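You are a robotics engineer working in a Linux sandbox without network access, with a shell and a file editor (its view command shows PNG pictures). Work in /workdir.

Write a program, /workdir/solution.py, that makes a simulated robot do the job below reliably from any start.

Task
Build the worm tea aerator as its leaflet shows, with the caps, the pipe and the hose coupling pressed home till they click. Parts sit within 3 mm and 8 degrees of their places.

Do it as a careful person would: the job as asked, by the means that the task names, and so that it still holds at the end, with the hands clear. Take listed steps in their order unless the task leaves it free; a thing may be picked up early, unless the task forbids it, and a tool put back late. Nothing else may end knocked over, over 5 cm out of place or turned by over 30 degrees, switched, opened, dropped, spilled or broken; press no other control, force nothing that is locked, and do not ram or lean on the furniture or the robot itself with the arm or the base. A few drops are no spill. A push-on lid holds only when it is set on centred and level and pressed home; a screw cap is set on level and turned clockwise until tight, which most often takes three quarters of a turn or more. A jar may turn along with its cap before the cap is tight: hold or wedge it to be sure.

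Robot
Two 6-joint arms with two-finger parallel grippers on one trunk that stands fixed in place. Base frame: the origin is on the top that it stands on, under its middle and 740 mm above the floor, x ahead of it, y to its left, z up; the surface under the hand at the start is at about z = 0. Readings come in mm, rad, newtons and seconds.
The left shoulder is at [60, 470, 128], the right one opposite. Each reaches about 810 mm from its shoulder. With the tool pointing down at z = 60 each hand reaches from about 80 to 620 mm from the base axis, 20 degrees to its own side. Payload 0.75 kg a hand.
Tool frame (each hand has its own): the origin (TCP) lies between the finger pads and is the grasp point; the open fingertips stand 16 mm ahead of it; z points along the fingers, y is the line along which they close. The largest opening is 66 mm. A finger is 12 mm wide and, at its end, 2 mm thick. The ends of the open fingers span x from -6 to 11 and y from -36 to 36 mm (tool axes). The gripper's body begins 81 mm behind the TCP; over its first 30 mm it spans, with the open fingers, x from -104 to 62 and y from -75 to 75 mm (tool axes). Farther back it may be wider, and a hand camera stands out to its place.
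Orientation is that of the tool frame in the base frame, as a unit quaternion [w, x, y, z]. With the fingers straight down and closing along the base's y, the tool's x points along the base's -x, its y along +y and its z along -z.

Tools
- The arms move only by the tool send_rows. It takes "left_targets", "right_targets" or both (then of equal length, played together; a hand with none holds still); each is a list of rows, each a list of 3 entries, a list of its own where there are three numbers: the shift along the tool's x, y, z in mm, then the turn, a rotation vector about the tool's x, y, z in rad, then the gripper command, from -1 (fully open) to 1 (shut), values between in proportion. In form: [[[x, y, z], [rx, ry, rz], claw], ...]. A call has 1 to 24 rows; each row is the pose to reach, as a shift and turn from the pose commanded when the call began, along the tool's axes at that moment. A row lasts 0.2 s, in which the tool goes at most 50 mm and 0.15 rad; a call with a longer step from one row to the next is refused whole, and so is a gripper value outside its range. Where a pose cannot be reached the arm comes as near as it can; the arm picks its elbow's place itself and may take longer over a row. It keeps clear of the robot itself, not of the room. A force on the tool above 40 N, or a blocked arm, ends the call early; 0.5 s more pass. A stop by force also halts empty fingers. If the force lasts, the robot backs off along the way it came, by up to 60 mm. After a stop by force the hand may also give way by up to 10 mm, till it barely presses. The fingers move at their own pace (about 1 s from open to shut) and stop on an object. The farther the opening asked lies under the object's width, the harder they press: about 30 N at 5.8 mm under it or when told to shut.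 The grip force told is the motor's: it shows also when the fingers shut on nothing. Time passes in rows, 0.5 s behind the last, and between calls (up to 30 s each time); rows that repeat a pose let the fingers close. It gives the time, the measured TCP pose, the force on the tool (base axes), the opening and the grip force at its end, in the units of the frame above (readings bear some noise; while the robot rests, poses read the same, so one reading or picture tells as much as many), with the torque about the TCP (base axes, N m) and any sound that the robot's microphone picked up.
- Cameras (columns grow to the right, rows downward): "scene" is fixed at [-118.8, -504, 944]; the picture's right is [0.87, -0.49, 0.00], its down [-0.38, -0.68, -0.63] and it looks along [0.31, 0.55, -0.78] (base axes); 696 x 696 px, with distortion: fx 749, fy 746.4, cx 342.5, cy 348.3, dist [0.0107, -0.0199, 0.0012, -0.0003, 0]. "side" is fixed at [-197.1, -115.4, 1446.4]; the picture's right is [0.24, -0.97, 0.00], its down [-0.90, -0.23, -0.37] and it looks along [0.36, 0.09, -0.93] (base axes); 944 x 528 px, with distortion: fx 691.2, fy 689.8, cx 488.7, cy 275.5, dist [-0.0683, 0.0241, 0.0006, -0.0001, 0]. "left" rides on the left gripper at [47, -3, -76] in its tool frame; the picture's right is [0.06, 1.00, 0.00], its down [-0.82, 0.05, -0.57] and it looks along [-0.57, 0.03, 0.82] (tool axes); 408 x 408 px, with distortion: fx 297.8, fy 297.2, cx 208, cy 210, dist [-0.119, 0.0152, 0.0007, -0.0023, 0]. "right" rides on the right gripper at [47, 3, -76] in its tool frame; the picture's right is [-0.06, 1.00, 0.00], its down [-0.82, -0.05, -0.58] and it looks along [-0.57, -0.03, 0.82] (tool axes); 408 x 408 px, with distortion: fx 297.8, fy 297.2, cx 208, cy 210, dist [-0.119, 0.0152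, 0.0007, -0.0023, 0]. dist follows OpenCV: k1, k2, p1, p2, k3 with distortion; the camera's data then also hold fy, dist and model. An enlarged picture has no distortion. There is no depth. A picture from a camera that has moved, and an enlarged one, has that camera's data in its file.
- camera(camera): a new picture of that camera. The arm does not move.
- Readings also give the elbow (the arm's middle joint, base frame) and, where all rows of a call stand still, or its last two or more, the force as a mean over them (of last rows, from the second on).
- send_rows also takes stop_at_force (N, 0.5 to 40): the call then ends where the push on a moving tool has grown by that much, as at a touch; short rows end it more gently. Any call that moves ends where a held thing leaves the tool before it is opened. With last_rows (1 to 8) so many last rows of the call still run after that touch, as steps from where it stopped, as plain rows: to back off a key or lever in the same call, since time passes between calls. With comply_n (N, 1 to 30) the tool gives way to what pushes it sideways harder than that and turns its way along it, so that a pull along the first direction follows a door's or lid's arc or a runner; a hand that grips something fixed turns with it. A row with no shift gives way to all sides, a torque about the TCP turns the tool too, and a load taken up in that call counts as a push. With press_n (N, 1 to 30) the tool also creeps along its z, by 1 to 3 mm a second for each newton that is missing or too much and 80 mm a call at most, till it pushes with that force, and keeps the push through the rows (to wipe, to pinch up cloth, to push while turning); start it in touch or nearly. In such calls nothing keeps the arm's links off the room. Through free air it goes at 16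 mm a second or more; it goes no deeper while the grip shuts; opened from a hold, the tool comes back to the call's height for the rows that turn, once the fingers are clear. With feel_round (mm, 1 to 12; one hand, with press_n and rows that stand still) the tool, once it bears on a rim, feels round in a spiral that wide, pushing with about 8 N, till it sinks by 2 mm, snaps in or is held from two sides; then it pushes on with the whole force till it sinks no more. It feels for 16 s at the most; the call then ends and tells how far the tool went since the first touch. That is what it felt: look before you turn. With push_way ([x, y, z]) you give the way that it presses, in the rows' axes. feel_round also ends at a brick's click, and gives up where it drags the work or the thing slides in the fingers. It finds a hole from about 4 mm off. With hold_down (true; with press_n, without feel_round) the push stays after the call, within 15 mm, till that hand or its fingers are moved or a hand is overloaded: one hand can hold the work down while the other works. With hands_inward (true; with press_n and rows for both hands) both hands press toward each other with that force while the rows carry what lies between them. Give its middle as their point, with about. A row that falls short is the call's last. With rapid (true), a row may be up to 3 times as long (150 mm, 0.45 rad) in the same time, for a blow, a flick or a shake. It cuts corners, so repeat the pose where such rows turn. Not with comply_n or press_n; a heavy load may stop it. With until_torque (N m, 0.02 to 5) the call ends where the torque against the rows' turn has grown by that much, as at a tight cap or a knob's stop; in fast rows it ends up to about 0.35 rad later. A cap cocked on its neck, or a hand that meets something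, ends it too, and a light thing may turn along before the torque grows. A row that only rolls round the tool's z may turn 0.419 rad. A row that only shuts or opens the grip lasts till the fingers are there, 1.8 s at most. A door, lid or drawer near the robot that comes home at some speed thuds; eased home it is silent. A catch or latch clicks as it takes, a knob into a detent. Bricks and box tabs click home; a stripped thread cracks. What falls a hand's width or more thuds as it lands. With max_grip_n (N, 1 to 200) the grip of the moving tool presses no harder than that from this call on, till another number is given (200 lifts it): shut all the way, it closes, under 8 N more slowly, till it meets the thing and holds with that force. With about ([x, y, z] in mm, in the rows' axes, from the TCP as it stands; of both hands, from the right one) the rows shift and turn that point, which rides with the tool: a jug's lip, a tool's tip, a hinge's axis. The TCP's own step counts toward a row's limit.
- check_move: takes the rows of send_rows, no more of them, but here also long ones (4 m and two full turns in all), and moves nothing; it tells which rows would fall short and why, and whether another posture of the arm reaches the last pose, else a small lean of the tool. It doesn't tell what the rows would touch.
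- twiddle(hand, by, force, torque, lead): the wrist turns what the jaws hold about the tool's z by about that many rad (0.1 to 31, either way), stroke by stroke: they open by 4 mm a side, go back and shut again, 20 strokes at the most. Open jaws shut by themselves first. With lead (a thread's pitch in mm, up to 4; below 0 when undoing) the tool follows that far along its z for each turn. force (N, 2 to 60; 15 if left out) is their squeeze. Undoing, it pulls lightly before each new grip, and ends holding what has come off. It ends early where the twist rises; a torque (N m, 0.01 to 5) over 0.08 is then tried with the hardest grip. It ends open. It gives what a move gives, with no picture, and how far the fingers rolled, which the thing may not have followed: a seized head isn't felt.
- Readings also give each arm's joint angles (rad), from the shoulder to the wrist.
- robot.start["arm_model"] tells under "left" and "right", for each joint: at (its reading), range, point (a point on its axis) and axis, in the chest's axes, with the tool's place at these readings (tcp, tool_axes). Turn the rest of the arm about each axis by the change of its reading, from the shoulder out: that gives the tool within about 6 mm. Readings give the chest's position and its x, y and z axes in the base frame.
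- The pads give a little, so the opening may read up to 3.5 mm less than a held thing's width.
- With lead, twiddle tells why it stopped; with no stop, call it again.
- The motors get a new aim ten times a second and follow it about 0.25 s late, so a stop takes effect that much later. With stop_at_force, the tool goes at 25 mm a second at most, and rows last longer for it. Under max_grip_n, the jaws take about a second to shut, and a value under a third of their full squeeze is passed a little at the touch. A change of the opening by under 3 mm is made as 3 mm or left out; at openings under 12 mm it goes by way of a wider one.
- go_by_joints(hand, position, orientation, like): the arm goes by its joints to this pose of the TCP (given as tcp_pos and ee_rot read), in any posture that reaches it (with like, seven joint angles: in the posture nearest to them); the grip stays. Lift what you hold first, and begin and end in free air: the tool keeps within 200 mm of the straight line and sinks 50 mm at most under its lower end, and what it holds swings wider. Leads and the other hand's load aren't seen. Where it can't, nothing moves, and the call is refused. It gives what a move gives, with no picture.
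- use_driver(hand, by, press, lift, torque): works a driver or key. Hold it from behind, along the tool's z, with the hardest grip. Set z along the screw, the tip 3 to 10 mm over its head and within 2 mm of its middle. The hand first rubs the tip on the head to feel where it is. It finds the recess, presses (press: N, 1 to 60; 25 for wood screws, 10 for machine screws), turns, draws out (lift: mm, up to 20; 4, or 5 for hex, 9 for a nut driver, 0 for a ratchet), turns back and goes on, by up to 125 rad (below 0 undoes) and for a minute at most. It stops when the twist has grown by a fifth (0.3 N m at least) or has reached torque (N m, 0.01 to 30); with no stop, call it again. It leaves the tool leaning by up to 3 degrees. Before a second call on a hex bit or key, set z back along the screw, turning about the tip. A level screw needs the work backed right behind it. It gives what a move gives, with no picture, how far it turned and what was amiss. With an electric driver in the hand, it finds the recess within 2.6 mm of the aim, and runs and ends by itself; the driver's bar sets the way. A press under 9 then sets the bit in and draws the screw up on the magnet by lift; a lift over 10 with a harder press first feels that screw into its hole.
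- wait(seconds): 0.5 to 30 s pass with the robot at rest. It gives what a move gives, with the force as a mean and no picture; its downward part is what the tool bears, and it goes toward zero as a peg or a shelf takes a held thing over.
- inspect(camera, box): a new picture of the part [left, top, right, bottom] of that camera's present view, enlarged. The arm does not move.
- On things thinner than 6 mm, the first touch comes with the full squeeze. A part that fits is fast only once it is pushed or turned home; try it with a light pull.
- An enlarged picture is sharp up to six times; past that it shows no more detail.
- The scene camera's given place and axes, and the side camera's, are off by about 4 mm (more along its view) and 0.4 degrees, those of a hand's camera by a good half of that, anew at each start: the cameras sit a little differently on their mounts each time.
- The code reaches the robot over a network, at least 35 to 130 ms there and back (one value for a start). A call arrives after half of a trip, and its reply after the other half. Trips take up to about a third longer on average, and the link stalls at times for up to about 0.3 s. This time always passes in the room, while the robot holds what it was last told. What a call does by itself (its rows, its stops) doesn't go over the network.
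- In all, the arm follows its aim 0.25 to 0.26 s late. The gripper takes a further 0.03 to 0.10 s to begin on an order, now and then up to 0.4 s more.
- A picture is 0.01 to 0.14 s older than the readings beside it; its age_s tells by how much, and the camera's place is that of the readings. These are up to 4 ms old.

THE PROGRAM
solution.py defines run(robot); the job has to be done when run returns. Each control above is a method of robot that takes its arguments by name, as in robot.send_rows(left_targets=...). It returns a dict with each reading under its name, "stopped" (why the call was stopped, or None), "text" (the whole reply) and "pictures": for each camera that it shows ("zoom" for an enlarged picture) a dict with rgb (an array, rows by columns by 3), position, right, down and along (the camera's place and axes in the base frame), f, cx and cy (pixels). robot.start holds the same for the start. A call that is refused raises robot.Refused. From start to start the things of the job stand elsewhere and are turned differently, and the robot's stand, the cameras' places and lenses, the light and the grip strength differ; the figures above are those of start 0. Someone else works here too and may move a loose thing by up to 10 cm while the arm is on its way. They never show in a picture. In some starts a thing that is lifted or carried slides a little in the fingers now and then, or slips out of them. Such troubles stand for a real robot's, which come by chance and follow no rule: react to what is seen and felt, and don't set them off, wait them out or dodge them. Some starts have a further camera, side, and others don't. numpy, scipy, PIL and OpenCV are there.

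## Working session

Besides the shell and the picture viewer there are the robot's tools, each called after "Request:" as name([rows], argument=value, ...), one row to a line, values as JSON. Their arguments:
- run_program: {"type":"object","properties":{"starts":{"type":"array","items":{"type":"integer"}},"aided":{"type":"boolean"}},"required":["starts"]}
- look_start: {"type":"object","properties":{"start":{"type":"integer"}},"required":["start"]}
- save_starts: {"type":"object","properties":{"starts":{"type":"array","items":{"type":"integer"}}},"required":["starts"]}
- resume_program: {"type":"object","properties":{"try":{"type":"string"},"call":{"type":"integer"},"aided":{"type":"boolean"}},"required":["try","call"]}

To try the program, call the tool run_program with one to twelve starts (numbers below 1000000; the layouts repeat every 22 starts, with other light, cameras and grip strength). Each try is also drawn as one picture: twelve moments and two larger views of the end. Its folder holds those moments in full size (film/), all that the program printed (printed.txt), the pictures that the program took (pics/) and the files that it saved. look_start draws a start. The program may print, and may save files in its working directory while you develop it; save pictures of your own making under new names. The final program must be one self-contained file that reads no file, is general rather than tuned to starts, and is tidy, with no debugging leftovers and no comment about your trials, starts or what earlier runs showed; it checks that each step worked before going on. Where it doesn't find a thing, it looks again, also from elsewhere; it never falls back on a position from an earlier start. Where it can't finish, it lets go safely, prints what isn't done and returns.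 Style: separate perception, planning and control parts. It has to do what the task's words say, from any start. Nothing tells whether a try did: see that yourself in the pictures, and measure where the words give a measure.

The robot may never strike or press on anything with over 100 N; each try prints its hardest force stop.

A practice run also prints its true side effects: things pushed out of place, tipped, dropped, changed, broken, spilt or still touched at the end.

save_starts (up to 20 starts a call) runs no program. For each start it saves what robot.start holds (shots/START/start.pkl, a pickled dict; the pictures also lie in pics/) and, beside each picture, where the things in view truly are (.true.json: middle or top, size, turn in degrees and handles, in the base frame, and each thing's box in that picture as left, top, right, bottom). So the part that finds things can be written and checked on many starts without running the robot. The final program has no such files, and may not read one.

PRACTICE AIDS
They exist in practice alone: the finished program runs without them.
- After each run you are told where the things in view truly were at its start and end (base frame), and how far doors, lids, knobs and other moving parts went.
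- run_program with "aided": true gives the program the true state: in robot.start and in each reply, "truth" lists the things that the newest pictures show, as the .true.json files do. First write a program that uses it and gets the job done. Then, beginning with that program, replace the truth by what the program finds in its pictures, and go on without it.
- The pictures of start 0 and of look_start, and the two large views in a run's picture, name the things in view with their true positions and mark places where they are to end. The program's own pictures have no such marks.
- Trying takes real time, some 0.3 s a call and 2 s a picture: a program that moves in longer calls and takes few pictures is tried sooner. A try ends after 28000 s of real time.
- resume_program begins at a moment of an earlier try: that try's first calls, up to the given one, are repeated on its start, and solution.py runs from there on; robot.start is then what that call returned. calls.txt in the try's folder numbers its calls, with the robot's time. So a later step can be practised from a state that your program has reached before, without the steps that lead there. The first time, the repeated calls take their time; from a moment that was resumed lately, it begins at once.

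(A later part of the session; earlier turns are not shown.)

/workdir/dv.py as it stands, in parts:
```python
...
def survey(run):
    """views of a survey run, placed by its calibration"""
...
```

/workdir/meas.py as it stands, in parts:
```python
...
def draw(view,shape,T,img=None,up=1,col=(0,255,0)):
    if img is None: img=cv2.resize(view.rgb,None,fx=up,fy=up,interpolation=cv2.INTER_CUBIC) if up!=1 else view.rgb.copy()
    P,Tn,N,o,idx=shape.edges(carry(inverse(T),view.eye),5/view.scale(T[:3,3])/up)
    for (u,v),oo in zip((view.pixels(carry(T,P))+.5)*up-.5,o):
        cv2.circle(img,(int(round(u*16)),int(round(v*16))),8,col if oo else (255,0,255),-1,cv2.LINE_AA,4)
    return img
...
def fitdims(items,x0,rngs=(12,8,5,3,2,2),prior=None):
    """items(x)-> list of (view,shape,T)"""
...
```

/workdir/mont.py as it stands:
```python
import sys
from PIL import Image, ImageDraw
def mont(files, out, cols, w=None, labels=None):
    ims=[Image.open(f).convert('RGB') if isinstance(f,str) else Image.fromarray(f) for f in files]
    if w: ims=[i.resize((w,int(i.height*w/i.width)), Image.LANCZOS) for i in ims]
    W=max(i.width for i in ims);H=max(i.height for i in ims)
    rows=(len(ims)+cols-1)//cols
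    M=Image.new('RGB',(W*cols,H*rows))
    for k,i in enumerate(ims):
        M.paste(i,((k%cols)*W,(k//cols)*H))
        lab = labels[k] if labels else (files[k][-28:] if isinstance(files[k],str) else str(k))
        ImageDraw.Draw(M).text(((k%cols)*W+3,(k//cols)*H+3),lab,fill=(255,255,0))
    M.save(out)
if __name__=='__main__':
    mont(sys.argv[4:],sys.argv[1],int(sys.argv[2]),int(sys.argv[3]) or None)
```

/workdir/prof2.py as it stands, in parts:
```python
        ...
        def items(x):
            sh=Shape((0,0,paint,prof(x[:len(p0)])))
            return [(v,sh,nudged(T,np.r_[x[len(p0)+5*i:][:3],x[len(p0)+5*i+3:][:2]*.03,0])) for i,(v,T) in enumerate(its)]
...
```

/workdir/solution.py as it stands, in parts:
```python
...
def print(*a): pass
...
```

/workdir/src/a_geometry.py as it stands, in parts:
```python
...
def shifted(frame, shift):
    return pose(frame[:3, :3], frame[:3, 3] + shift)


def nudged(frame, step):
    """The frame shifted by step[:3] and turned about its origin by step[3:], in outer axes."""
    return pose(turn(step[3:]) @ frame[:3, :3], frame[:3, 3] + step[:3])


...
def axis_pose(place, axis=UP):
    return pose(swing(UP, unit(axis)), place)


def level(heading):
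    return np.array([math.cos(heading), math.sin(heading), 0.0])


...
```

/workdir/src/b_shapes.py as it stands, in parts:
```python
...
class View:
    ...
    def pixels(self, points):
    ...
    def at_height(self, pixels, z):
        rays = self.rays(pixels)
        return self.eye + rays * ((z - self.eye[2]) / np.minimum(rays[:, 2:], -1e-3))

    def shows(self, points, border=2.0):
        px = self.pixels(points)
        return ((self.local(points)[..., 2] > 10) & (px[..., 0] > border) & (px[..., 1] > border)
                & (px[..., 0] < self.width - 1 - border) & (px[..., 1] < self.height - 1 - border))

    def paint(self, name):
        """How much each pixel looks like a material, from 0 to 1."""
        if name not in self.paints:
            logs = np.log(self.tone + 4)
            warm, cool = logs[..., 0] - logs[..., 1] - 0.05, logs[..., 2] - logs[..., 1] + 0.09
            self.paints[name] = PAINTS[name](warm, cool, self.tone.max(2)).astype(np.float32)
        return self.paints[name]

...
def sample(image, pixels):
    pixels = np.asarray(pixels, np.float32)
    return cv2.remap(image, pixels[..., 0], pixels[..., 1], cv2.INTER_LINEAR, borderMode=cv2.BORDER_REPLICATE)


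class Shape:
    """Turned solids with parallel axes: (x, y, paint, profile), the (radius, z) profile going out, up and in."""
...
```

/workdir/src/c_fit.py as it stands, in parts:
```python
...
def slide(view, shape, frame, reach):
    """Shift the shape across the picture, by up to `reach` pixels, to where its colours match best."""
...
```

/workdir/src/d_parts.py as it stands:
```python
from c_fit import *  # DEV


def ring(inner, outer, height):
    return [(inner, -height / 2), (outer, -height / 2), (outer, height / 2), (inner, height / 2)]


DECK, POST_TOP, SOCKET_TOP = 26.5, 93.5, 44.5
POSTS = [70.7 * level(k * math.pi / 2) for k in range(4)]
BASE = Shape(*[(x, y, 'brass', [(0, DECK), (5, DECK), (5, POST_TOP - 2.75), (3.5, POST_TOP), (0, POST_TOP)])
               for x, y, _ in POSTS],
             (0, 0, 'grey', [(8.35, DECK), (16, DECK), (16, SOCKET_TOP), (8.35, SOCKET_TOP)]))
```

Request:
run_program(starts=[1,3,6,7,8,10,13,14,15,18], aided=true)

```text
start 1: the program ran to its end; ended at 92 s after 88 calls; force stops 0; side effects: none; picture: runs/008_start1/film.png
truly, at the start (base frame, mm): rubber gasket middle [406.0, 415.0, 13.0], turned 168.0 degrees; air stone middle [508.0, 397.0, 14.0], turned -94.0 degrees; rubber gasket middle [374.0, 280.0, 15.0], turned 176.0 degrees; air stone middle [468.0, 147.0, 23.0], turned -15.0 degrees; rubber gasket middle [495.0, 309.0, 6.0], turned 22.0 degrees; air stone middle [430.0, 259.0, 32.0], turned -90.0 degrees; rubber gasket middle [365.0, 197.0, 15.0], turned -90.0 degrees; air stone middle [418.0, 358.0, 32.0], turned 153.0 degrees; spacer collar middle [420.0, -404.0, 16.0], turned 65.0 degrees; mesh basket middle [429.0, -159.0, 49.0], turned -86.0 degrees; basket lid middle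 [252.0, -236.0, 17.0], turned -104.0 degrees; stone cap middle [311.0, 141.0, 9.0], turned 164.0 degrees; stone cap middle [292.0, 273.0, 18.0], turned 2.0 degrees; stone cap middle [289.0, 435.0, 9.0], turned 49.0 degrees; stone cap middle [254.0, 141.0, 9.0], turned 83.0 degrees; air pipe middle [400.0, -343.0, 92.0], turned -102.0 degrees
truly, at the end (base frame, mm): rubber gasket middle [406.0, 415.0, 13.0], turned 168.0 degrees; air stone middle [508.0, 397.0, 14.0], turned -94.0 degrees; rubber gasket middle [374.0, 280.0, 15.0], turned 176.0 degrees; air stone middle [468.0, 147.0, 23.0], turned -15.0 degrees; rubber gasket middle [495.0, 309.0, 6.0], turned 22.0 degrees; air stone middle [430.0, 259.0, 32.0], turned -90.0 degrees; rubber gasket middle [365.0, 197.0, 15.0], turned -90.0 degrees; air stone middle [418.0, 358.0, 32.0], turned 153.0 degrees; spacer collar middle [420.0, -404.0, 16.0], turned 65.0 degrees; mesh basket middle [429.0, -159.0, 49.0], turned -86.0 degrees; basket lid middle [252.0, -236.0, 17.0], turned -104.0 degrees; stone cap middle [311.0, 141.0, 9.0], turned 164.0 degrees; stone cap middle [292.0, 273.0, 18.0], turned 2.0 degrees; stone cap middle [289.0, 435.0, 9.0], turned 49.0 degrees; stone cap middle [254.0, 141.0, 9.0], turned 83.0 degrees; air pipe middle [400.0, -343.0, 92.0], turned -102.0 degrees

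start 3: the program ran to its end; ended at 99 s after 92 calls; force stops 0; side effects: none; picture: runs/008_start3/film.png
truly, at the start (base frame, mm): rubber gasket middle [369.0, 358.0, 15.0], turned 17.0 degrees; air stone middle [326.0, 436.0, 23.0], turned 172.0 degrees; rubber gasket middle [340.0, 294.0, 15.0], turned -136.0 degrees; air stone middle [434.0, 237.0, 23.0], turned -128.0 degrees; rubber gasket middle [424.0, 428.0, 6.0], turned 163.0 degrees; air stone middle [450.0, 301.0, 23.0], turned -101.0 degrees; rubber gasket middle [427.0, 149.0, 6.0], turned -47.0 degrees; air stone middle [323.0, 142.0, 15.0], turned 174.0 degrees; spacer collar middle [272.0, -168.0, 17.0], turned 154.0 degrees; mesh basket middle [376.0, -262.0, 49.0], turned 171.0 degrees; basket lid middle [215.0, -333.0, 16.0], turned 60.0 degrees; stone cap middle [211.0, 424.0, 9.0], turned 97.0 degrees; stone cap middle [203.0, 144.0, 9.0], turned 179.0 degrees; stone cap middle [296.0, 141.0, 9.0], turned -28.0 degrees; stone cap middle [197.0, 348.0, 9.0], turned -144.0 degrees; air pipe middle [405.0, -335.0, 92.0], turned -70.0 degrees
truly, at the end (base frame, mm): rubber gasket middle [369.0, 358.0, 15.0], turned 17.0 degrees; air stone middle [326.0, 436.0, 23.0], turned 172.0 degrees; rubber gasket middle [340.0, 294.0, 15.0], turned -136.0 degrees; air stone middle [434.0, 237.0, 23.0], turned -128.0 degrees; rubber gasket middle [424.0, 428.0, 6.0], turned 163.0 degrees; air stone middle [450.0, 301.0, 23.0], turned -101.0 degrees; rubber gasket middle [427.0, 149.0, 6.0], turned -47.0 degrees; air stone middle [323.0, 142.0, 15.0], turned 174.0 degrees; spacer collar middle [272.0, -168.0, 17.0], turned 154.0 degrees; mesh basket middle [376.0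, -262.0, 49.0], turned 171.0 degrees; basket lid middle [215.0, -333.0, 16.0], turned 60.0 degrees; stone cap middle [211.0, 424.0, 9.0], turned 97.0 degrees; stone cap middle [203.0, 144.0, 9.0], turned 179.0 degrees; stone cap middle [296.0, 141.0, 9.0], turned -28.0 degrees; stone cap middle [197.0, 348.0, 9.0], turned -144.0 degrees; air pipe middle [405.0, -335.0, 92.0], turned -70.0 degrees

start 6: the program ran to its end; ended at 93 s after 90 calls; force stops 0; side effects: none; picture: runs/008_start6/film.png
truly, at the start (base frame, mm): rubber gasket middle [453.0, 247.0, 6.0], turned 87.0 degrees; air stone middle [357.0, 191.0, 32.0], turned -162.0 degrees; rubber gasket middle [431.0, 308.0, 10.0], turned -82.0 degrees; air stone middle [342.0, 400.0, 23.0], turned -80.0 degrees; rubber gasket middle [305.0, 97.0, 6.0], turned 118.0 degrees; air stone middle [450.0, 101.0, 23.0], turned 168.0 degrees; rubber gasket middle [374.0, 104.0, 10.0], turned 94.0 degrees; air stone middle [309.0, 242.0, 32.0], turned 8.0 degrees; spacer collar middle [284.0, -273.0, 20.0], turned -53.0 degrees; mesh basket middle [389.0, -221.0, 49.0], turned 51.0 degrees; basket lid middle [201.0, -327.0, 17.0], turned -10.0 degrees; stone cap middle [199.0, 232.0, 9.0], turned 119.0 degrees; stone cap middle [202.0, 346.0, 9.0], turned -34.0 degrees; stone cap middle [252.0, 402.0, 9.0], turned -119.0 degrees; stone cap middle [196.0, 132.0, 9.0], turned 129.0 degrees; air pipe middle [384.0, -402.0, 92.0], turned -80.0 degrees
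truly, at the end (base frame, mm): rubber gasket middle [453.0, 247.0, 6.0], turned 87.0 degrees; air stone middle [357.0, 191.0, 32.0], turned -162.0 degrees; rubber gasket middle [431.0, 308.0, 10.0], turned -82.0 degrees; air stone middle [342.0, 400.0, 23.0], turned -80.0 degrees; rubber gasket middle [305.0, 97.0, 6.0], turned 118.0 degrees; air stone middle [450.0, 101.0, 23.0], turned 168.0 degrees; rubber gasket middle [374.0, 104.0, 10.0], turned 94.0 degrees; air stone middle [309.0, 242.0, 32.0], turned 8.0 degrees; spacer collar middle [284.0, -273.0, 20.0], turned -53.0 degrees; mesh basket middle [389.0, -221.0, 49.0], turned 51.0 degrees; basket lid middle [201.0, -327.0, 17.0], turned -10.0 degrees; stone cap middle [199.0, 232.0, 9.0], turned 119.0 degrees; stone cap middle [202.0, 346.0, 9.0], turned -34.0 degrees; stone cap middle [252.0, 402.0, 9.0], turned -119.0 degrees; stone cap middle [196.0, 132.0, 9.0], turned 129.0 degrees; air pipe middle [384.0, -402.0, 92.0], turned -80.0 degrees

start 7: the program ran to its end; ended at 100 s after 89 calls; force stops 0; side effects: none; picture: runs/008_start7/film.png
truly, at the start (base frame, mm): rubber gasket middle [347.0, 402.0, 6.0], turned -28.0 degrees; air stone middle [459.0, 234.0, 14.0], turned 93.0 degrees; rubber gasket middle [295.0, 201.0, 15.0], turned 25.0 degrees; air stone middle [406.0, 388.0, 23.0], turned 104.0 degrees; rubber gasket middle [459.0, 96.0, 6.0], turned -45.0 degrees; air stone middle [350.0, 211.0, 32.0], turned -55.0 degrees; rubber gasket middle [363.0, 109.0, 11.0], turned -150.0 degrees; air stone middle [453.0, 317.0, 23.0], turned 54.0 degrees; spacer collar middle [228.0, -388.0, 20.0], turned -84.0 degrees; mesh basket middle [394.0, -239.0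, 49.0], turned 126.0 degrees; basket lid middle [195.0, -277.0, 15.0], turned -28.0 degrees; stone cap middle [197.0, 214.0, 9.0], turned 122.0 degrees; stone cap middle [231.0, 381.0, 9.0], turned -119.0 degrees; stone cap middle [223.0, 286.0, 18.0], turned -50.0 degrees; stone cap middle [200.0, 124.0, 9.0], turned 36.0 degrees; air pipe middle [375.0, -395.0, 92.0], turned -90.0 degrees
truly, at the end (base frame, mm): rubber gasket middle [347.0, 402.0, 6.0], turned -28.0 degrees; air stone middle [459.0, 234.0, 14.0], turned 93.0 degrees; rubber gasket middle [295.0, 201.0, 15.0], turned 25.0 degrees; air stone middle [406.0, 388.0, 23.0], turned 104.0 degrees; rubber gasket middle [459.0, 96.0, 6.0], turned -45.0 degrees; air stone middle [350.0, 211.0, 32.0], turned -55.0 degrees; rubber gasket middle [363.0, 109.0, 11.0], turned -150.0 degrees; air stone middle [453.0, 317.0, 23.0], turned 54.0 degrees; spacer collar middle [228.0, -388.0, 20.0], turned -84.0 degrees; mesh basket middle [394.0, -239.0, 49.0], turned 126.0 degrees; basket lid middle [195.0, -277.0, 15.0], turned -28.0 degrees; stone cap middle [197.0, 214.0, 9.0], turned 122.0 degrees; stone cap middle [231.0, 381.0, 9.0], turned -119.0 degrees; stone cap middle [223.0, 286.0, 18.0], turned -50.0 degrees; stone cap middle [200.0, 124.0, 9.0], turned 36.0 degrees; air pipe middle [375.0, -395.0, 92.0], turned -90.0 degrees

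start 8: the program ran to its end; ended at 95 s after 89 calls; force stops 0; side effects: none; picture: runs/008_start8/film.png
truly, at the start (base frame, mm): rubber gasket middle [355.0, 327.0, 15.0], turned 106.0 degrees; air stone middle [445.0, 278.0, 14.0], turned -94.0 degrees; rubber gasket middle [385.0, 393.0, 6.0], turned -15.0 degrees; air stone middle [455.0, 150.0, 14.0], turned -93.0 degrees; rubber gasket middle [421.0, 249.0, 13.0], turned 114.0 degrees; air stone middle [307.0, 303.0, 32.0], turned -93.0 degrees; rubber gasket middle [290.0, 196.0, 15.0], turned 98.0 degrees; air stone middle [447.0, 95.0, 23.0], turned 117.0 degrees; spacer collar middle [381.0, -452.0, 11.0], turned -4.0 degrees; mesh basket middle [351.0, -183.0, 49.0], turned 86.0 degrees; basket lid middle [240.0, -193.0, 19.0], turned 62.0 degrees; stone cap middle [224.0, 317.0, 18.0], turned 45.0 degrees; stone cap middle [263.0, 128.0, 18.0], turned 131.0 degrees; stone cap middle [176.0, 211.0, 9.0], turned -173.0 degrees; stone cap middle [198.0, 90.0, 9.0], turned 154.0 degrees; air pipe middle [385.0, -363.0, 92.0], turned -87.0 degrees
truly, at the end (base frame, mm): rubber gasket middle [355.0, 327.0, 15.0], turned 106.0 degrees; air stone middle [445.0, 278.0, 14.0], turned -94.0 degrees; rubber gasket middle [385.0, 393.0, 6.0], turned -15.0 degrees; air stone middle [455.0, 150.0, 14.0], turned -93.0 degrees; rubber gasket middle [421.0, 249.0, 13.0], turned 114.0 degrees; air stone middle [307.0, 303.0, 32.0], turned -93.0 degrees; rubber gasket middle [290.0, 196.0, 15.0], turned 98.0 degrees; air stone middle [447.0, 95.0, 23.0], turned 117.0 degrees; spacer collar middle [381.0, -452.0, 11.0], turned -4.0 degrees; mesh basket middle [351.0, -183.0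, 49.0], turned 86.0 degrees; basket lid middle [240.0, -193.0, 19.0], turned 62.0 degrees; stone cap middle [224.0, 317.0, 18.0], turned 45.0 degrees; stone cap middle [263.0, 128.0, 18.0], turned 131.0 degrees; stone cap middle [176.0, 211.0, 9.0], turned -173.0 degrees; stone cap middle [198.0, 90.0, 9.0], turned 154.0 degrees; air pipe middle [385.0, -363.0, 92.0], turned -87.0 degrees

start 10: the program ran to its end; ended at 102 s after 91 calls; force stops 0; side effects: none; picture: runs/008_start10/film.png
truly, at the start (base frame, mm): rubber gasket middle [340.0, 221.0, 15.0], turned -119.0 degrees; air stone middle [286.0, 443.0, 23.0], turned -175.0 degrees; rubber gasket middle [246.0, 208.0, 15.0], turned 158.0 degrees; air stone middle [409.0, 286.0, 14.0], turned -88.0 degrees; rubber gasket middle [343.0, 453.0, 6.0], turned 79.0 degrees; air stone middle [414.0, 360.0, 23.0], turned -165.0 degrees; rubber gasket middle [409.0, 417.0, 6.0], turned 5.0 degrees; air stone middle [370.0, 154.0, 23.0], turned -133.0 degrees; spacer collar middle [224.0, -147.0, 15.0], turned -10.0 degrees; mesh basket middle [301.0, -153.0, 45.0], turned -39.0 degrees; basket lid middle [261.0, -351.0, 19.0], turned 154.0 degrees; stone cap middle [179.0, 444.0, 9.0], turned -119.0 degrees; stone cap middle [152.0, 298.0, 9.0], turned 102.0 degrees; stone cap middle [193.0, 243.0, 18.0], turned 26.0 degrees; stone cap middle [174.0, 172.0, 18.0], turned 167.0 degrees; air pipe middle [328.0, -370.0, 92.0], turned -91.0 degrees
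truly, at the end (base frame, mm): rubber gasket middle [340.0, 221.0, 15.0], turned -119.0 degrees; air stone middle [286.0, 443.0, 23.0], turned -175.0 degrees; rubber gasket middle [246.0, 208.0, 15.0], turned 158.0 degrees; air stone middle [409.0, 286.0, 14.0], turned -88.0 degrees; rubber gasket middle [343.0, 453.0, 6.0], turned 79.0 degrees; air stone middle [414.0, 360.0, 23.0], turned -165.0 degrees; rubber gasket middle [409.0, 417.0, 6.0], turned 5.0 degrees; air stone middle [370.0, 154.0, 23.0], turned -133.0 degrees; spacer collar middle [224.0, -147.0, 15.0], turned -10.0 degrees; mesh basket middle [301.0, -153.0, 45.0], turned -39.0 degrees; basket lid middle [261.0, -351.0, 19.0], turned 154.0 degrees; stone cap middle [179.0, 444.0, 9.0], turned -119.0 degrees; stone cap middle [152.0, 298.0, 9.0], turned 102.0 degrees; stone cap middle [193.0, 243.0, 18.0], turned 26.0 degrees; stone cap middle [174.0, 172.0, 18.0], turned 167.0 degrees; air pipe middle [328.0, -370.0, 92.0], turned -91.0 degrees

start 13: the program ran to its end; ended at 98 s after 88 calls; force stops 0; side effects: none; picture: runs/008_start13/film.png
truly, at the start (base frame, mm): rubber gasket middle [428.0, 362.0, 15.0], turned 159.0 degrees; air stone middle [470.0, 438.0, 23.0], turned 52.0 degrees; rubber gasket middle [365.0, 196.0, 15.0], turned 163.0 degrees; air stone middle [424.0, 291.0, 32.0], turned 127.0 degrees; rubber gasket middle [508.0, 278.0, 6.0], turned 96.0 degrees; air stone middle [506.0, 342.0, 23.0], turned -37.0 degrees; rubber gasket middle [500.0, 168.0, 6.0], turned -137.0 degrees; air stone middle [352.0, 449.0, 23.0], turned 169.0 degrees; spacer collar middle [267.0, -171.0, 16.0], turned -142.0 degrees; mesh basket middle [484.0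, -263.0, 45.0], turned -25.0 degrees; basket lid middle [360.0, -316.0, 19.0], turned -10.0 degrees; stone cap middle [248.0, 411.0, 9.0], turned 178.0 degrees; stone cap middle [291.0, 238.0, 18.0], turned -56.0 degrees; stone cap middle [318.0, 378.0, 18.0], turned -2.0 degrees; stone cap middle [250.0, 300.0, 9.0], turned 153.0 degrees; air pipe middle [410.0, -383.0, 92.0], turned -94.0 degrees
truly, at the end (base frame, mm): rubber gasket middle [428.0, 362.0, 15.0], turned 159.0 degrees; air stone middle [470.0, 438.0, 23.0], turned 52.0 degrees; rubber gasket middle [365.0, 196.0, 15.0], turned 163.0 degrees; air stone middle [424.0, 291.0, 32.0], turned 127.0 degrees; rubber gasket middle [508.0, 278.0, 6.0], turned 96.0 degrees; air stone middle [506.0, 342.0, 23.0], turned -37.0 degrees; rubber gasket middle [500.0, 168.0, 6.0], turned -137.0 degrees; air stone middle [352.0, 449.0, 23.0], turned 169.0 degrees; spacer collar middle [267.0, -171.0, 16.0], turned -142.0 degrees; mesh basket middle [484.0, -263.0, 45.0], turned -25.0 degrees; basket lid middle [360.0, -316.0, 19.0], turned -10.0 degrees; stone cap middle [248.0, 411.0, 9.0], turned 178.0 degrees; stone cap middle [291.0, 238.0, 18.0], turned -56.0 degrees; stone cap middle [318.0, 378.0, 18.0], turned -2.0 degrees; stone cap middle [250.0, 300.0, 9.0], turned 153.0 degrees; air pipe middle [410.0, -383.0, 92.0], turned -94.0 degrees

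start 14: the program ran to its end; ended at 88 s after 85 calls; force stops 0; side effects: none; picture: runs/008_start14/film.png
truly, at the start (base frame, mm): rubber gasket middle [454.0, 357.0, 15.0], turned -116.0 degrees; air stone middle [444.0, 449.0, 32.0], turned 147.0 degrees; rubber gasket middle [403.0, 196.0, 6.0], turned -125.0 degrees; air stone middle [495.0, 423.0, 23.0], turned 69.0 degrees; rubber gasket middle [498.0, 239.0, 6.0], turned -165.0 degrees; air stone middle [376.0, 409.0, 32.0], turned -139.0 degrees; rubber gasket middle [371.0, 279.0, 15.0], turned 77.0 degrees; air stone middle [430.0, 247.0, 32.0], turned -90.0 degrees; spacer collar middle [347.0, -118.0, 20.0], turned -94.0 degrees; mesh basket middle [424.0, -228.0, 49.0], turned -87.0 degrees; basket lid middle [247.0, -280.0, 15.0], turned -43.0 degrees; stone cap middle [296.0, 326.0, 18.0], turned 115.0 degrees; stone cap middle [260.0, 479.0, 9.0], turned 173.0 degrees; stone cap middle [248.0, 393.0, 12.0], turned 76.0 degrees; stone cap middle [302.0, 230.0, 18.0], turned 56.0 degrees; air pipe middle [426.0, -278.0, 92.0], turned -90.0 degrees
truly, at the end (base frame, mm): rubber gasket middle [454.0, 357.0, 15.0], turned -116.0 degrees; air stone middle [444.0, 449.0, 32.0], turned 147.0 degrees; rubber gasket middle [403.0, 196.0, 6.0], turned -125.0 degrees; air stone middle [495.0, 423.0, 23.0], turned 69.0 degrees; rubber gasket middle [498.0, 239.0, 6.0], turned -165.0 degrees; air stone middle [376.0, 409.0, 32.0], turned -139.0 degrees; rubber gasket middle [371.0, 279.0, 15.0], turned 77.0 degrees; air stone middle [430.0, 247.0, 32.0], turned -90.0 degrees; spacer collar middle [347.0, -118.0, 20.0], turned -94.0 degrees; mesh basket middle [424.0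, -228.0, 49.0], turned -87.0 degrees; basket lid middle [247.0, -280.0, 15.0], turned -43.0 degrees; stone cap middle [296.0, 326.0, 18.0], turned 115.0 degrees; stone cap middle [260.0, 479.0, 9.0], turned 173.0 degrees; stone cap middle [248.0, 393.0, 12.0], turned 76.0 degrees; stone cap middle [302.0, 230.0, 18.0], turned 56.0 degrees; air pipe middle [426.0, -278.0, 92.0], turned -90.0 degrees

start 15: the program ran to its end; ended at 95 s after 84 calls; force stops 0; side effects: none; picture: runs/008_start15/film.png
truly, at the start (base frame, mm): rubber gasket middle [374.0, 63.0, 12.0], turned -171.0 degrees; air stone middle [311.0, 343.0, 14.0], turned 179.0 degrees; rubber gasket middle [450.0, 347.0, 6.0], turned 25.0 degrees; air stone middle [458.0, 272.0, 23.0], turned -132.0 degrees; rubber gasket middle [434.0, 202.0, 6.0], turned -67.0 degrees; air stone middle [450.0, 131.0, 14.0], turned -88.0 degrees; rubber gasket middle [288.0, 153.0, 15.0], turned 47.0 degrees; air stone middle [372.0, 355.0, 23.0], turned -30.0 degrees; spacer collar middle [273.0, -314.0, 20.0], turned -99.0 degrees; mesh basket middle [376.0, -342.0, 49.0], turned 43.0 degrees; basket lid middle [215.0, -411.0, 19.0], turned 74.0 degrees; stone cap middle [276.0, 74.0, 18.0], turned -59.0 degrees; stone cap middle [229.0, 42.0, 9.0], turned 118.0 degrees; stone cap middle [228.0, 195.0, 18.0], turned 44.0 degrees; stone cap middle [172.0, 123.0, 9.0], turned 69.0 degrees; air pipe middle [369.0, -441.0, 92.0], turned -79.0 degrees
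truly, at the end (base frame, mm): rubber gasket middle [374.0, 63.0, 12.0], turned -171.0 degrees; air stone middle [311.0, 343.0, 14.0], turned 179.0 degrees; rubber gasket middle [450.0, 347.0, 6.0], turned 25.0 degrees; air stone middle [458.0, 272.0, 23.0], turned -132.0 degrees; rubber gasket middle [434.0, 202.0, 6.0], turned -67.0 degrees; air stone middle [450.0, 131.0, 14.0], turned -88.0 degrees; rubber gasket middle [288.0, 153.0, 15.0], turned 47.0 degrees; air stone middle [372.0, 355.0, 23.0], turned -30.0 degrees; spacer collar middle [273.0, -314.0, 20.0], turned -99.0 degrees; mesh basket middle [376.0, -342.0, 49.0], turned 43.0 degrees; basket lid middle [215.0, -411.0, 19.0], turned 74.0 degrees; stone cap middle [276.0, 74.0, 18.0], turned -59.0 degrees; stone cap middle [229.0, 42.0, 9.0], turned 118.0 degrees; stone cap middle [228.0, 195.0, 18.0], turned 44.0 degrees; stone cap middle [172.0, 123.0, 9.0], turned 69.0 degrees; air pipe middle [369.0, -441.0, 92.0], turned -79.0 degrees

start 18: the program ran to its end; ended at 105 s after 94 calls; force stops 0; side effects: none; picture: runs/008_start18/film.png
truly, at the start (base frame, mm): rubber gasket middle [455.0, 327.0, 6.0], turned -91.0 degrees; air stone middle [394.0, 86.0, 14.0], turned -1.0 degrees; rubber gasket middle [455.0, 256.0, 6.0], turned 125.0 degrees; air stone middle [292.0, 291.0, 32.0], turned 7.0 degrees; rubber gasket middle [297.0, 401.0, 6.0], turned 91.0 degrees; air stone middle [283.0, 157.0, 32.0], turned -8.0 degrees; rubber gasket middle [396.0, 383.0, 6.0], turned 172.0 degrees; air stone middle [454.0, 100.0, 23.0], turned -150.0 degrees; spacer collar middle [201.0, -224.0, 20.0], turned 147.0 degrees; mesh basket middle [376.0, -326.0, 49.0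], turned 73.0 degrees; basket lid middle [232.0, -345.0, 19.0], turned -98.0 degrees; stone cap middle [169.0, 209.0, 9.0], turned -151.0 degrees; stone cap middle [207.0, 147.0, 14.0], turned 2.0 degrees; stone cap middle [229.0, 393.0, 9.0], turned 28.0 degrees; stone cap middle [234.0, 91.0, 9.0], turned -139.0 degrees; air pipe middle [331.0, -430.0, 92.0], turned -98.0 degrees
truly, at the end (base frame, mm): rubber gasket middle [455.0, 327.0, 6.0], turned -91.0 degrees; air stone middle [394.0, 86.0, 14.0], turned -1.0 degrees; rubber gasket middle [455.0, 256.0, 6.0], turned 125.0 degrees; air stone middle [292.0, 291.0, 32.0], turned 7.0 degrees; rubber gasket middle [297.0, 401.0, 6.0], turned 91.0 degrees; air stone middle [283.0, 157.0, 32.0], turned -8.0 degrees; rubber gasket middle [396.0, 383.0, 6.0], turned 172.0 degrees; air stone middle [454.0, 100.0, 23.0], turned -150.0 degrees; spacer collar middle [201.0, -224.0, 20.0], turned 147.0 degrees; mesh basket middle [376.0, -326.0, 49.0], turned 73.0 degrees; basket lid middle [232.0, -345.0, 19.0], turned -98.0 degrees; stone cap middle [169.0, 209.0, 9.0], turned -151.0 degrees; stone cap middle [207.0, 147.0, 14.0], turned 2.0 degrees; stone cap middle [229.0, 393.0, 9.0], turned 28.0 degrees; stone cap middle [234.0, 91.0, 9.0], turned -139.0 degrees; air pipe middle [331.0, -430.0, 92.0], turned -98.0 degrees
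```

```bash
cd /workdir; ls runs; df -h . | tail -1
```

```text
002_start0
003_start0
004_start0
004_start22
004_start44
005_start44
006_start44
007_start0
007_start2
008_start1
008_start10
008_start13
008_start14
008_start15
008_start18
008_start3
008_start6
008_start7
008_start8
/dev/vda        252G  2.3G   79G   3% /
```

```bash
cd /workdir; cat >> dv.py <<'E'
RUNS={0:'007_start0',2:'007_start2',**{s:'008_start%d'%s for s in(1,3,6,7,8,10,13,14,15,18)}}
E
cat > tmp/mos.py <<'E'
import sys; sys.path.insert(0,'/workdir')
from meas import *
ims=[];lab=[];M=[]
for s,r in RUNS.items():
    V,arms,base=survey(r)
    n=0
    for i,v in enumerate(V):
        if isinstance(v.tag,tuple) and v.tag[0]=='brass' and n<3: ims.append(v.rgb); lab.append('%d:%d %s'%(s,i,np.array(v.tag[1][:2]))); n+=1
    if s in(1,3,10,13,15,18):
        x,y=np.meshgrid(np.arange(700,-50,-2.5),np.arange(750,-750,-2.5),indexing='ij')
        P=np.stack([x,y,0*x+4],-1); S=[]
        for v in V:
            if v.tag in('survey','find'):
                px=v.pixels(P); ok=v.shows(P)&(sample(v.covered,px)<.5)&(norm(P-v.eye,axis=-1)<520)
                t=sample(v.tone,px); t[~ok]=np.nan; S.append(t)
        m=np.nan_to_num(np.nanmedian(S,0)).astype(np.uint8); M.append(m); print(s,base[:3,3])
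mont(ims,'tmp/m.png',9,155,lab); mont(M,'tmp/m2.png',2)
E
python tmp/mos.py 2>/dev/null
```

```text
1 [370.43   9.43   0.  ]
3 [325.11  11.05   0.  ]
10 [276.18   7.95   0.  ]
13 [370.58  10.02   0.  ]
15 [322.6  -93.09   0.  ]
18 [322.45 -41.9    0.  ]
```

View /workdir/tmp/m.png

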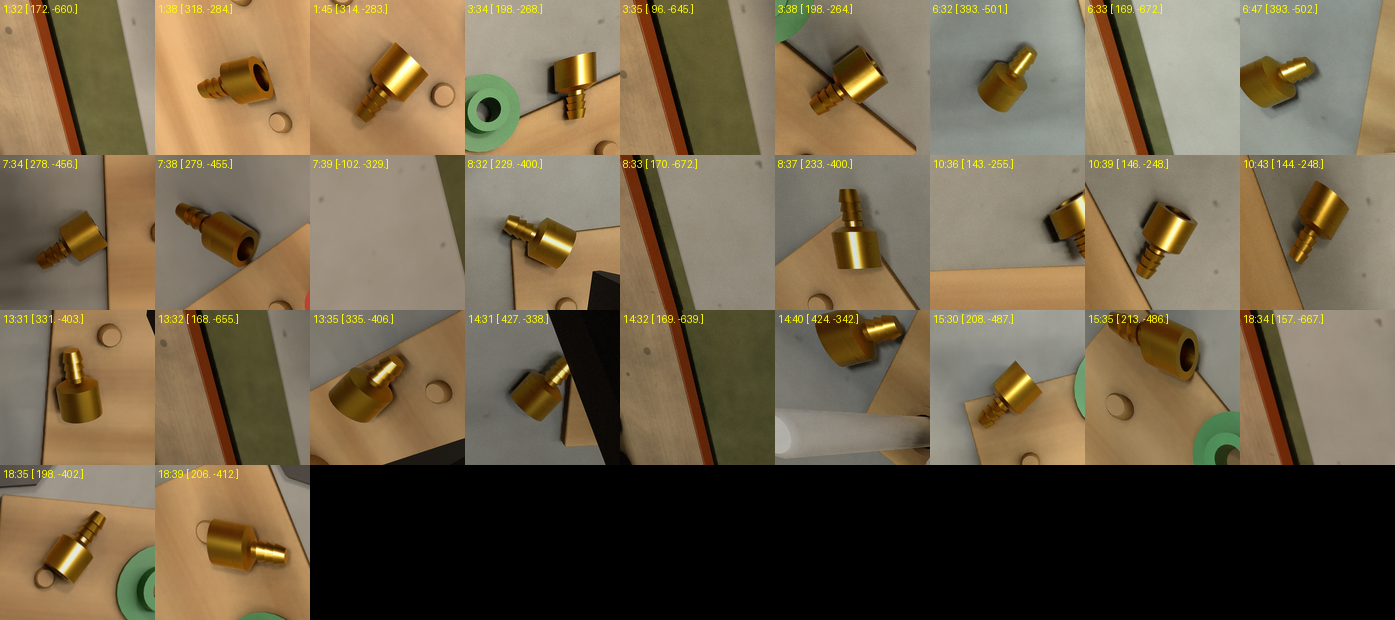

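View /workdir/tmp/m2.png

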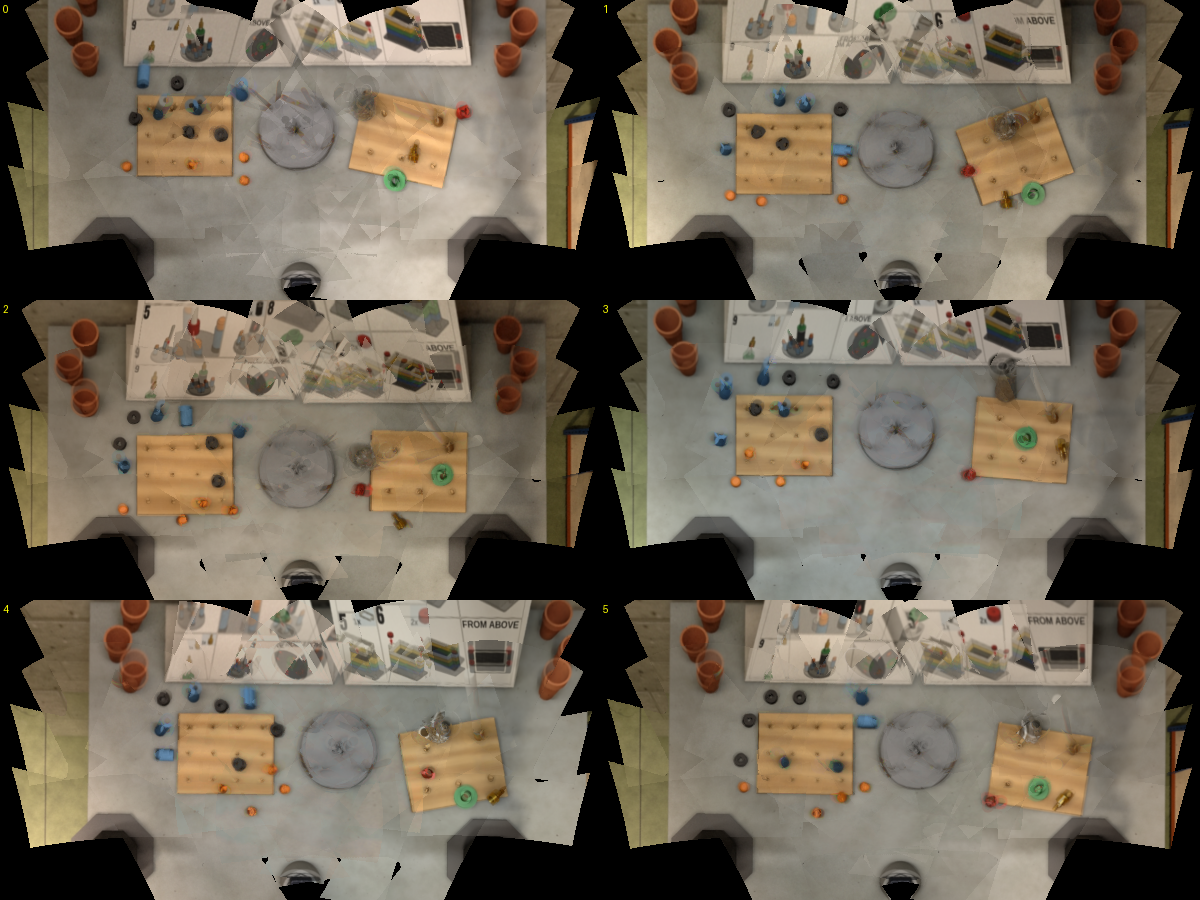

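```bash
cd /workdir; cat > tmp/col.py <<'E'
import sys; sys.path.insert(0,'/workdir')
from meas import *
for s,r in list(RUNS.items()):
    V,arms,base=survey(r)
    for side in('left','right'):
        out=[]
        for v in V:
            if v.side==side and v.tag in('survey','find'):
                L=np.log(v.tone[:200]+4); a=L[...,0]-L[...,1]; b=L[...,2]-L[...,1]; m=(np.hypot(a,b)<.3)&(v.tone[:200].max(2)>70)
                out.append((np.median(a[m]),np.median(b[m]),np.median(v.tone[:200,:,1][m])))
        out=np.array(out); print(s,side,np.median(out,0),out.min(0),out.max(0))
E
python tmp/col.py
```

```text
0 left [  0.05  -0.09 117.52] [  0.05  -0.11 109.49] [  0.07  -0.08 127.88]
0 right [  0.08  -0.14 121.28] [  0.05  -0.16 103.82] [  0.09  -0.12 142.61]
2 left [ -0.07  -0.02 141.54] [ -0.09  -0.03 133.45] [ -0.06   0.01 154.9 ]
2 right [  0.04  -0.07 132.45] [  0.04  -0.08 115.42] [  0.06  -0.05 156.85]
1 left [  0.05  -0.08 127.1 ] [  0.04  -0.11 122.13] [  0.06  -0.08 139.  ]
1 right [  0.05  -0.08 167.14] [  0.04  -0.09 151.97] [  0.06  -0.06 179.87]
3 left [  0.03  -0.09 137.32] [  0.02  -0.12 120.65] [  0.05  -0.07 148.42]
3 right [  0.05  -0.12 120.08] [  0.04  -0.13 102.2 ] [  0.07  -0.09 150.26]
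6 left [  0.05  -0.1  155.94] [  0.04  -0.1  143.86] [  0.06  -0.09 169.42]
6 right [ -0.04  -0.06 170.2 ] [ -0.05  -0.06 153.67] [ -0.02  -0.04 204.1 ]
7 left [  0.06  -0.09 137.02] [  0.04  -0.1  119.94] [  0.07  -0.08 141.33]
7 right [  0.06  -0.11 125.8 ] [  0.06  -0.12 121.26] [  0.09  -0.1  133.46]
8 left [  0.06  -0.11 136.86] [  0.04  -0.11 129.64] [  0.07  -0.09 152.34]
8 right [  0.02  -0.08 125.47] [  0.01  -0.09 108.93] [  0.04  -0.07 136.03]
10 left [  0.08  -0.14 131.2 ] [  0.08  -0.15 121.56] [  0.1   -0.13 151.62]
10 right [  0.06  -0.13 118.91] [  0.05  -0.14 100.53] [  0.07  -0.12 139.83]
13 left [ -0.03  -0.04 143.11] [ -0.03  -0.07 133.32] [ -0.01  -0.03 153.49]
13 right [  0.03  -0.07 132.81] [  0.02  -0.09 109.43] [  0.04  -0.06 145.96]
14 left [ -0.06  -0.02 131.92] [ -0.07  -0.06 120.33] [ -0.04  -0.01 148.32]
14 right [  0.02  -0.07 125.58] [  0.    -0.08 116.72] [  0.02  -0.05 135.24]
15 left [  0.06  -0.09 144.4 ] [  0.04  -0.1  138.99] [  0.07  -0.07 150.16]
15 right [ -0.01  -0.06 142.91] [ -0.02  -0.08 132.17] [  0.02  -0.05 159.5 ]
18 left [  0.04  -0.1  128.05] [  0.02  -0.11 123.69] [  0.05  -0.08 134.92]
18 right [  0.04  -0.09 134.44] [  0.03  -0.1  115.07] [  0.07  -0.08 154.33]
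```

```bash
cd /workdir; cat > prof3.py <<'E'
from meas import *
V8=survey(RUNS[8])[0]; V1=survey(RUNS[1])[0]; V10=survey(RUNS[10])[0]; V18=survey(RUNS[18])[0];V7=survey(RUNS[7])[0]
def prof(p):
    R,H,rs,Hs,rb,L,rh,D,rn=p
    return [(0,D),(rh,D),(rh,0),(R,0),(R,H),(rs,Hs),(rn,Hs),(rb,Hs+6),(rb,L-5),(rb-1,L),(0,L)]
p0=[14,20,8,24,5.7,48,8.3,15,5]
sh=Shape((0,0,'brass',prof(p0)))
def find(v,z):
    m=(v.paint('brass')>.4).astype(np.uint8); n,lab,st,ce=cv2.connectedComponentsWithStats(cv2.morphologyEx(m,cv2.MORPH_CLOSE,np.ones((9,9))))
    i=1+np.argmax(st[1:,4]); c=v.at_height(ce[i],z)[0]
    fs=[Fit([v],sh,slide(v,sh,axis_pose(c-level(h)*16,level(h)),40),spans=(20,14,10,6,4,3)) for h in np.arange(12)*30*DEG]
    f=max(fs,key=lambda f:f.score); print(f.score,f.frame[:3,3],f.frame[:3,2]); return f.frame
G=[[V8[32],V8[37]],[V1[38],V1[45]],[V10[39],V10[43]],[V7[34],V7[38]]]
ims=[]
for vs in G:
    T=find(vs[1],18); Ts=[Fit([v],sh,slide(v,sh,T,30),spans=(14,10,6,4,3)).frame for v in vs]
    def items(x):
        s=Shape((0,0,'brass',prof(x[:9])))
        A=np.eye(4); A[:3,:3]=T[:3,:3]
        U=nudged(T,np.r_[x[9:12],T[:3,:2]@x[12:14]*.03])
        return [(vs[1],s,U),(vs[0],s,shifted(U,x[14:17]))]
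    x,e=fitdims(items,np.r_[p0,np.zeros(5),Ts[0][:3,3]-T[:3,3]],rngs=(8,6,4,3,2),prior=np.r_[np.ones(9)*.7,np.ones(5)*.05,np.ones(3)*2])
    print(x,e); ims+=[draw(*it) for it in items(x)]
mont([V8[37].rgb]+ims[:5],'tmp/m.png',3,408)
E
python prof3.py
```

```text
0.544904321784464 [ 248.84 -386.12   -8.75] [-0.45 -0.89 -0.04]
[14.11 19.53  9.9  22.17  6.02 47.38  8.3  15.    4.25 -0.25 -0.47 -0.26 -1.56  0.23 -3.87  4.04  9.76] 0.13525488200107694
0.4218934668052218 [ 295.18 -277.22  -16.33] [ 0.98 -0.19 -0.  ]
[14.18 20.56  0.6  26.16  5.93 47.77  8.86 15.    5.49  0.01 -0.15  1.49 -0.01  0.06  5.26  0.62  2.05] 0.16564881634788642
0.4572082422204448 [ 128.41 -265.24  -25.  ] [ 0.83  0.56 -0.01]
[14.08 20.03  4.15 25.2   6.07 47.22  7.74 15.    6.2   0.33  1.54  7.71 -0.37  0.56  5.47 -1.05 -6.3 ] 0.2190184691449682
0.2024033778669838 [ 282.73 -443.62   25.32] [-0.85 -0.48 -0.21]
[14.04 19.14  9.45 23.27  5.11 48.    8.3  15.    3.37 -1.41  0.54  0.67 -1.6   0.42  0.2  -3.7   2.87] 0.46225664656629806
```

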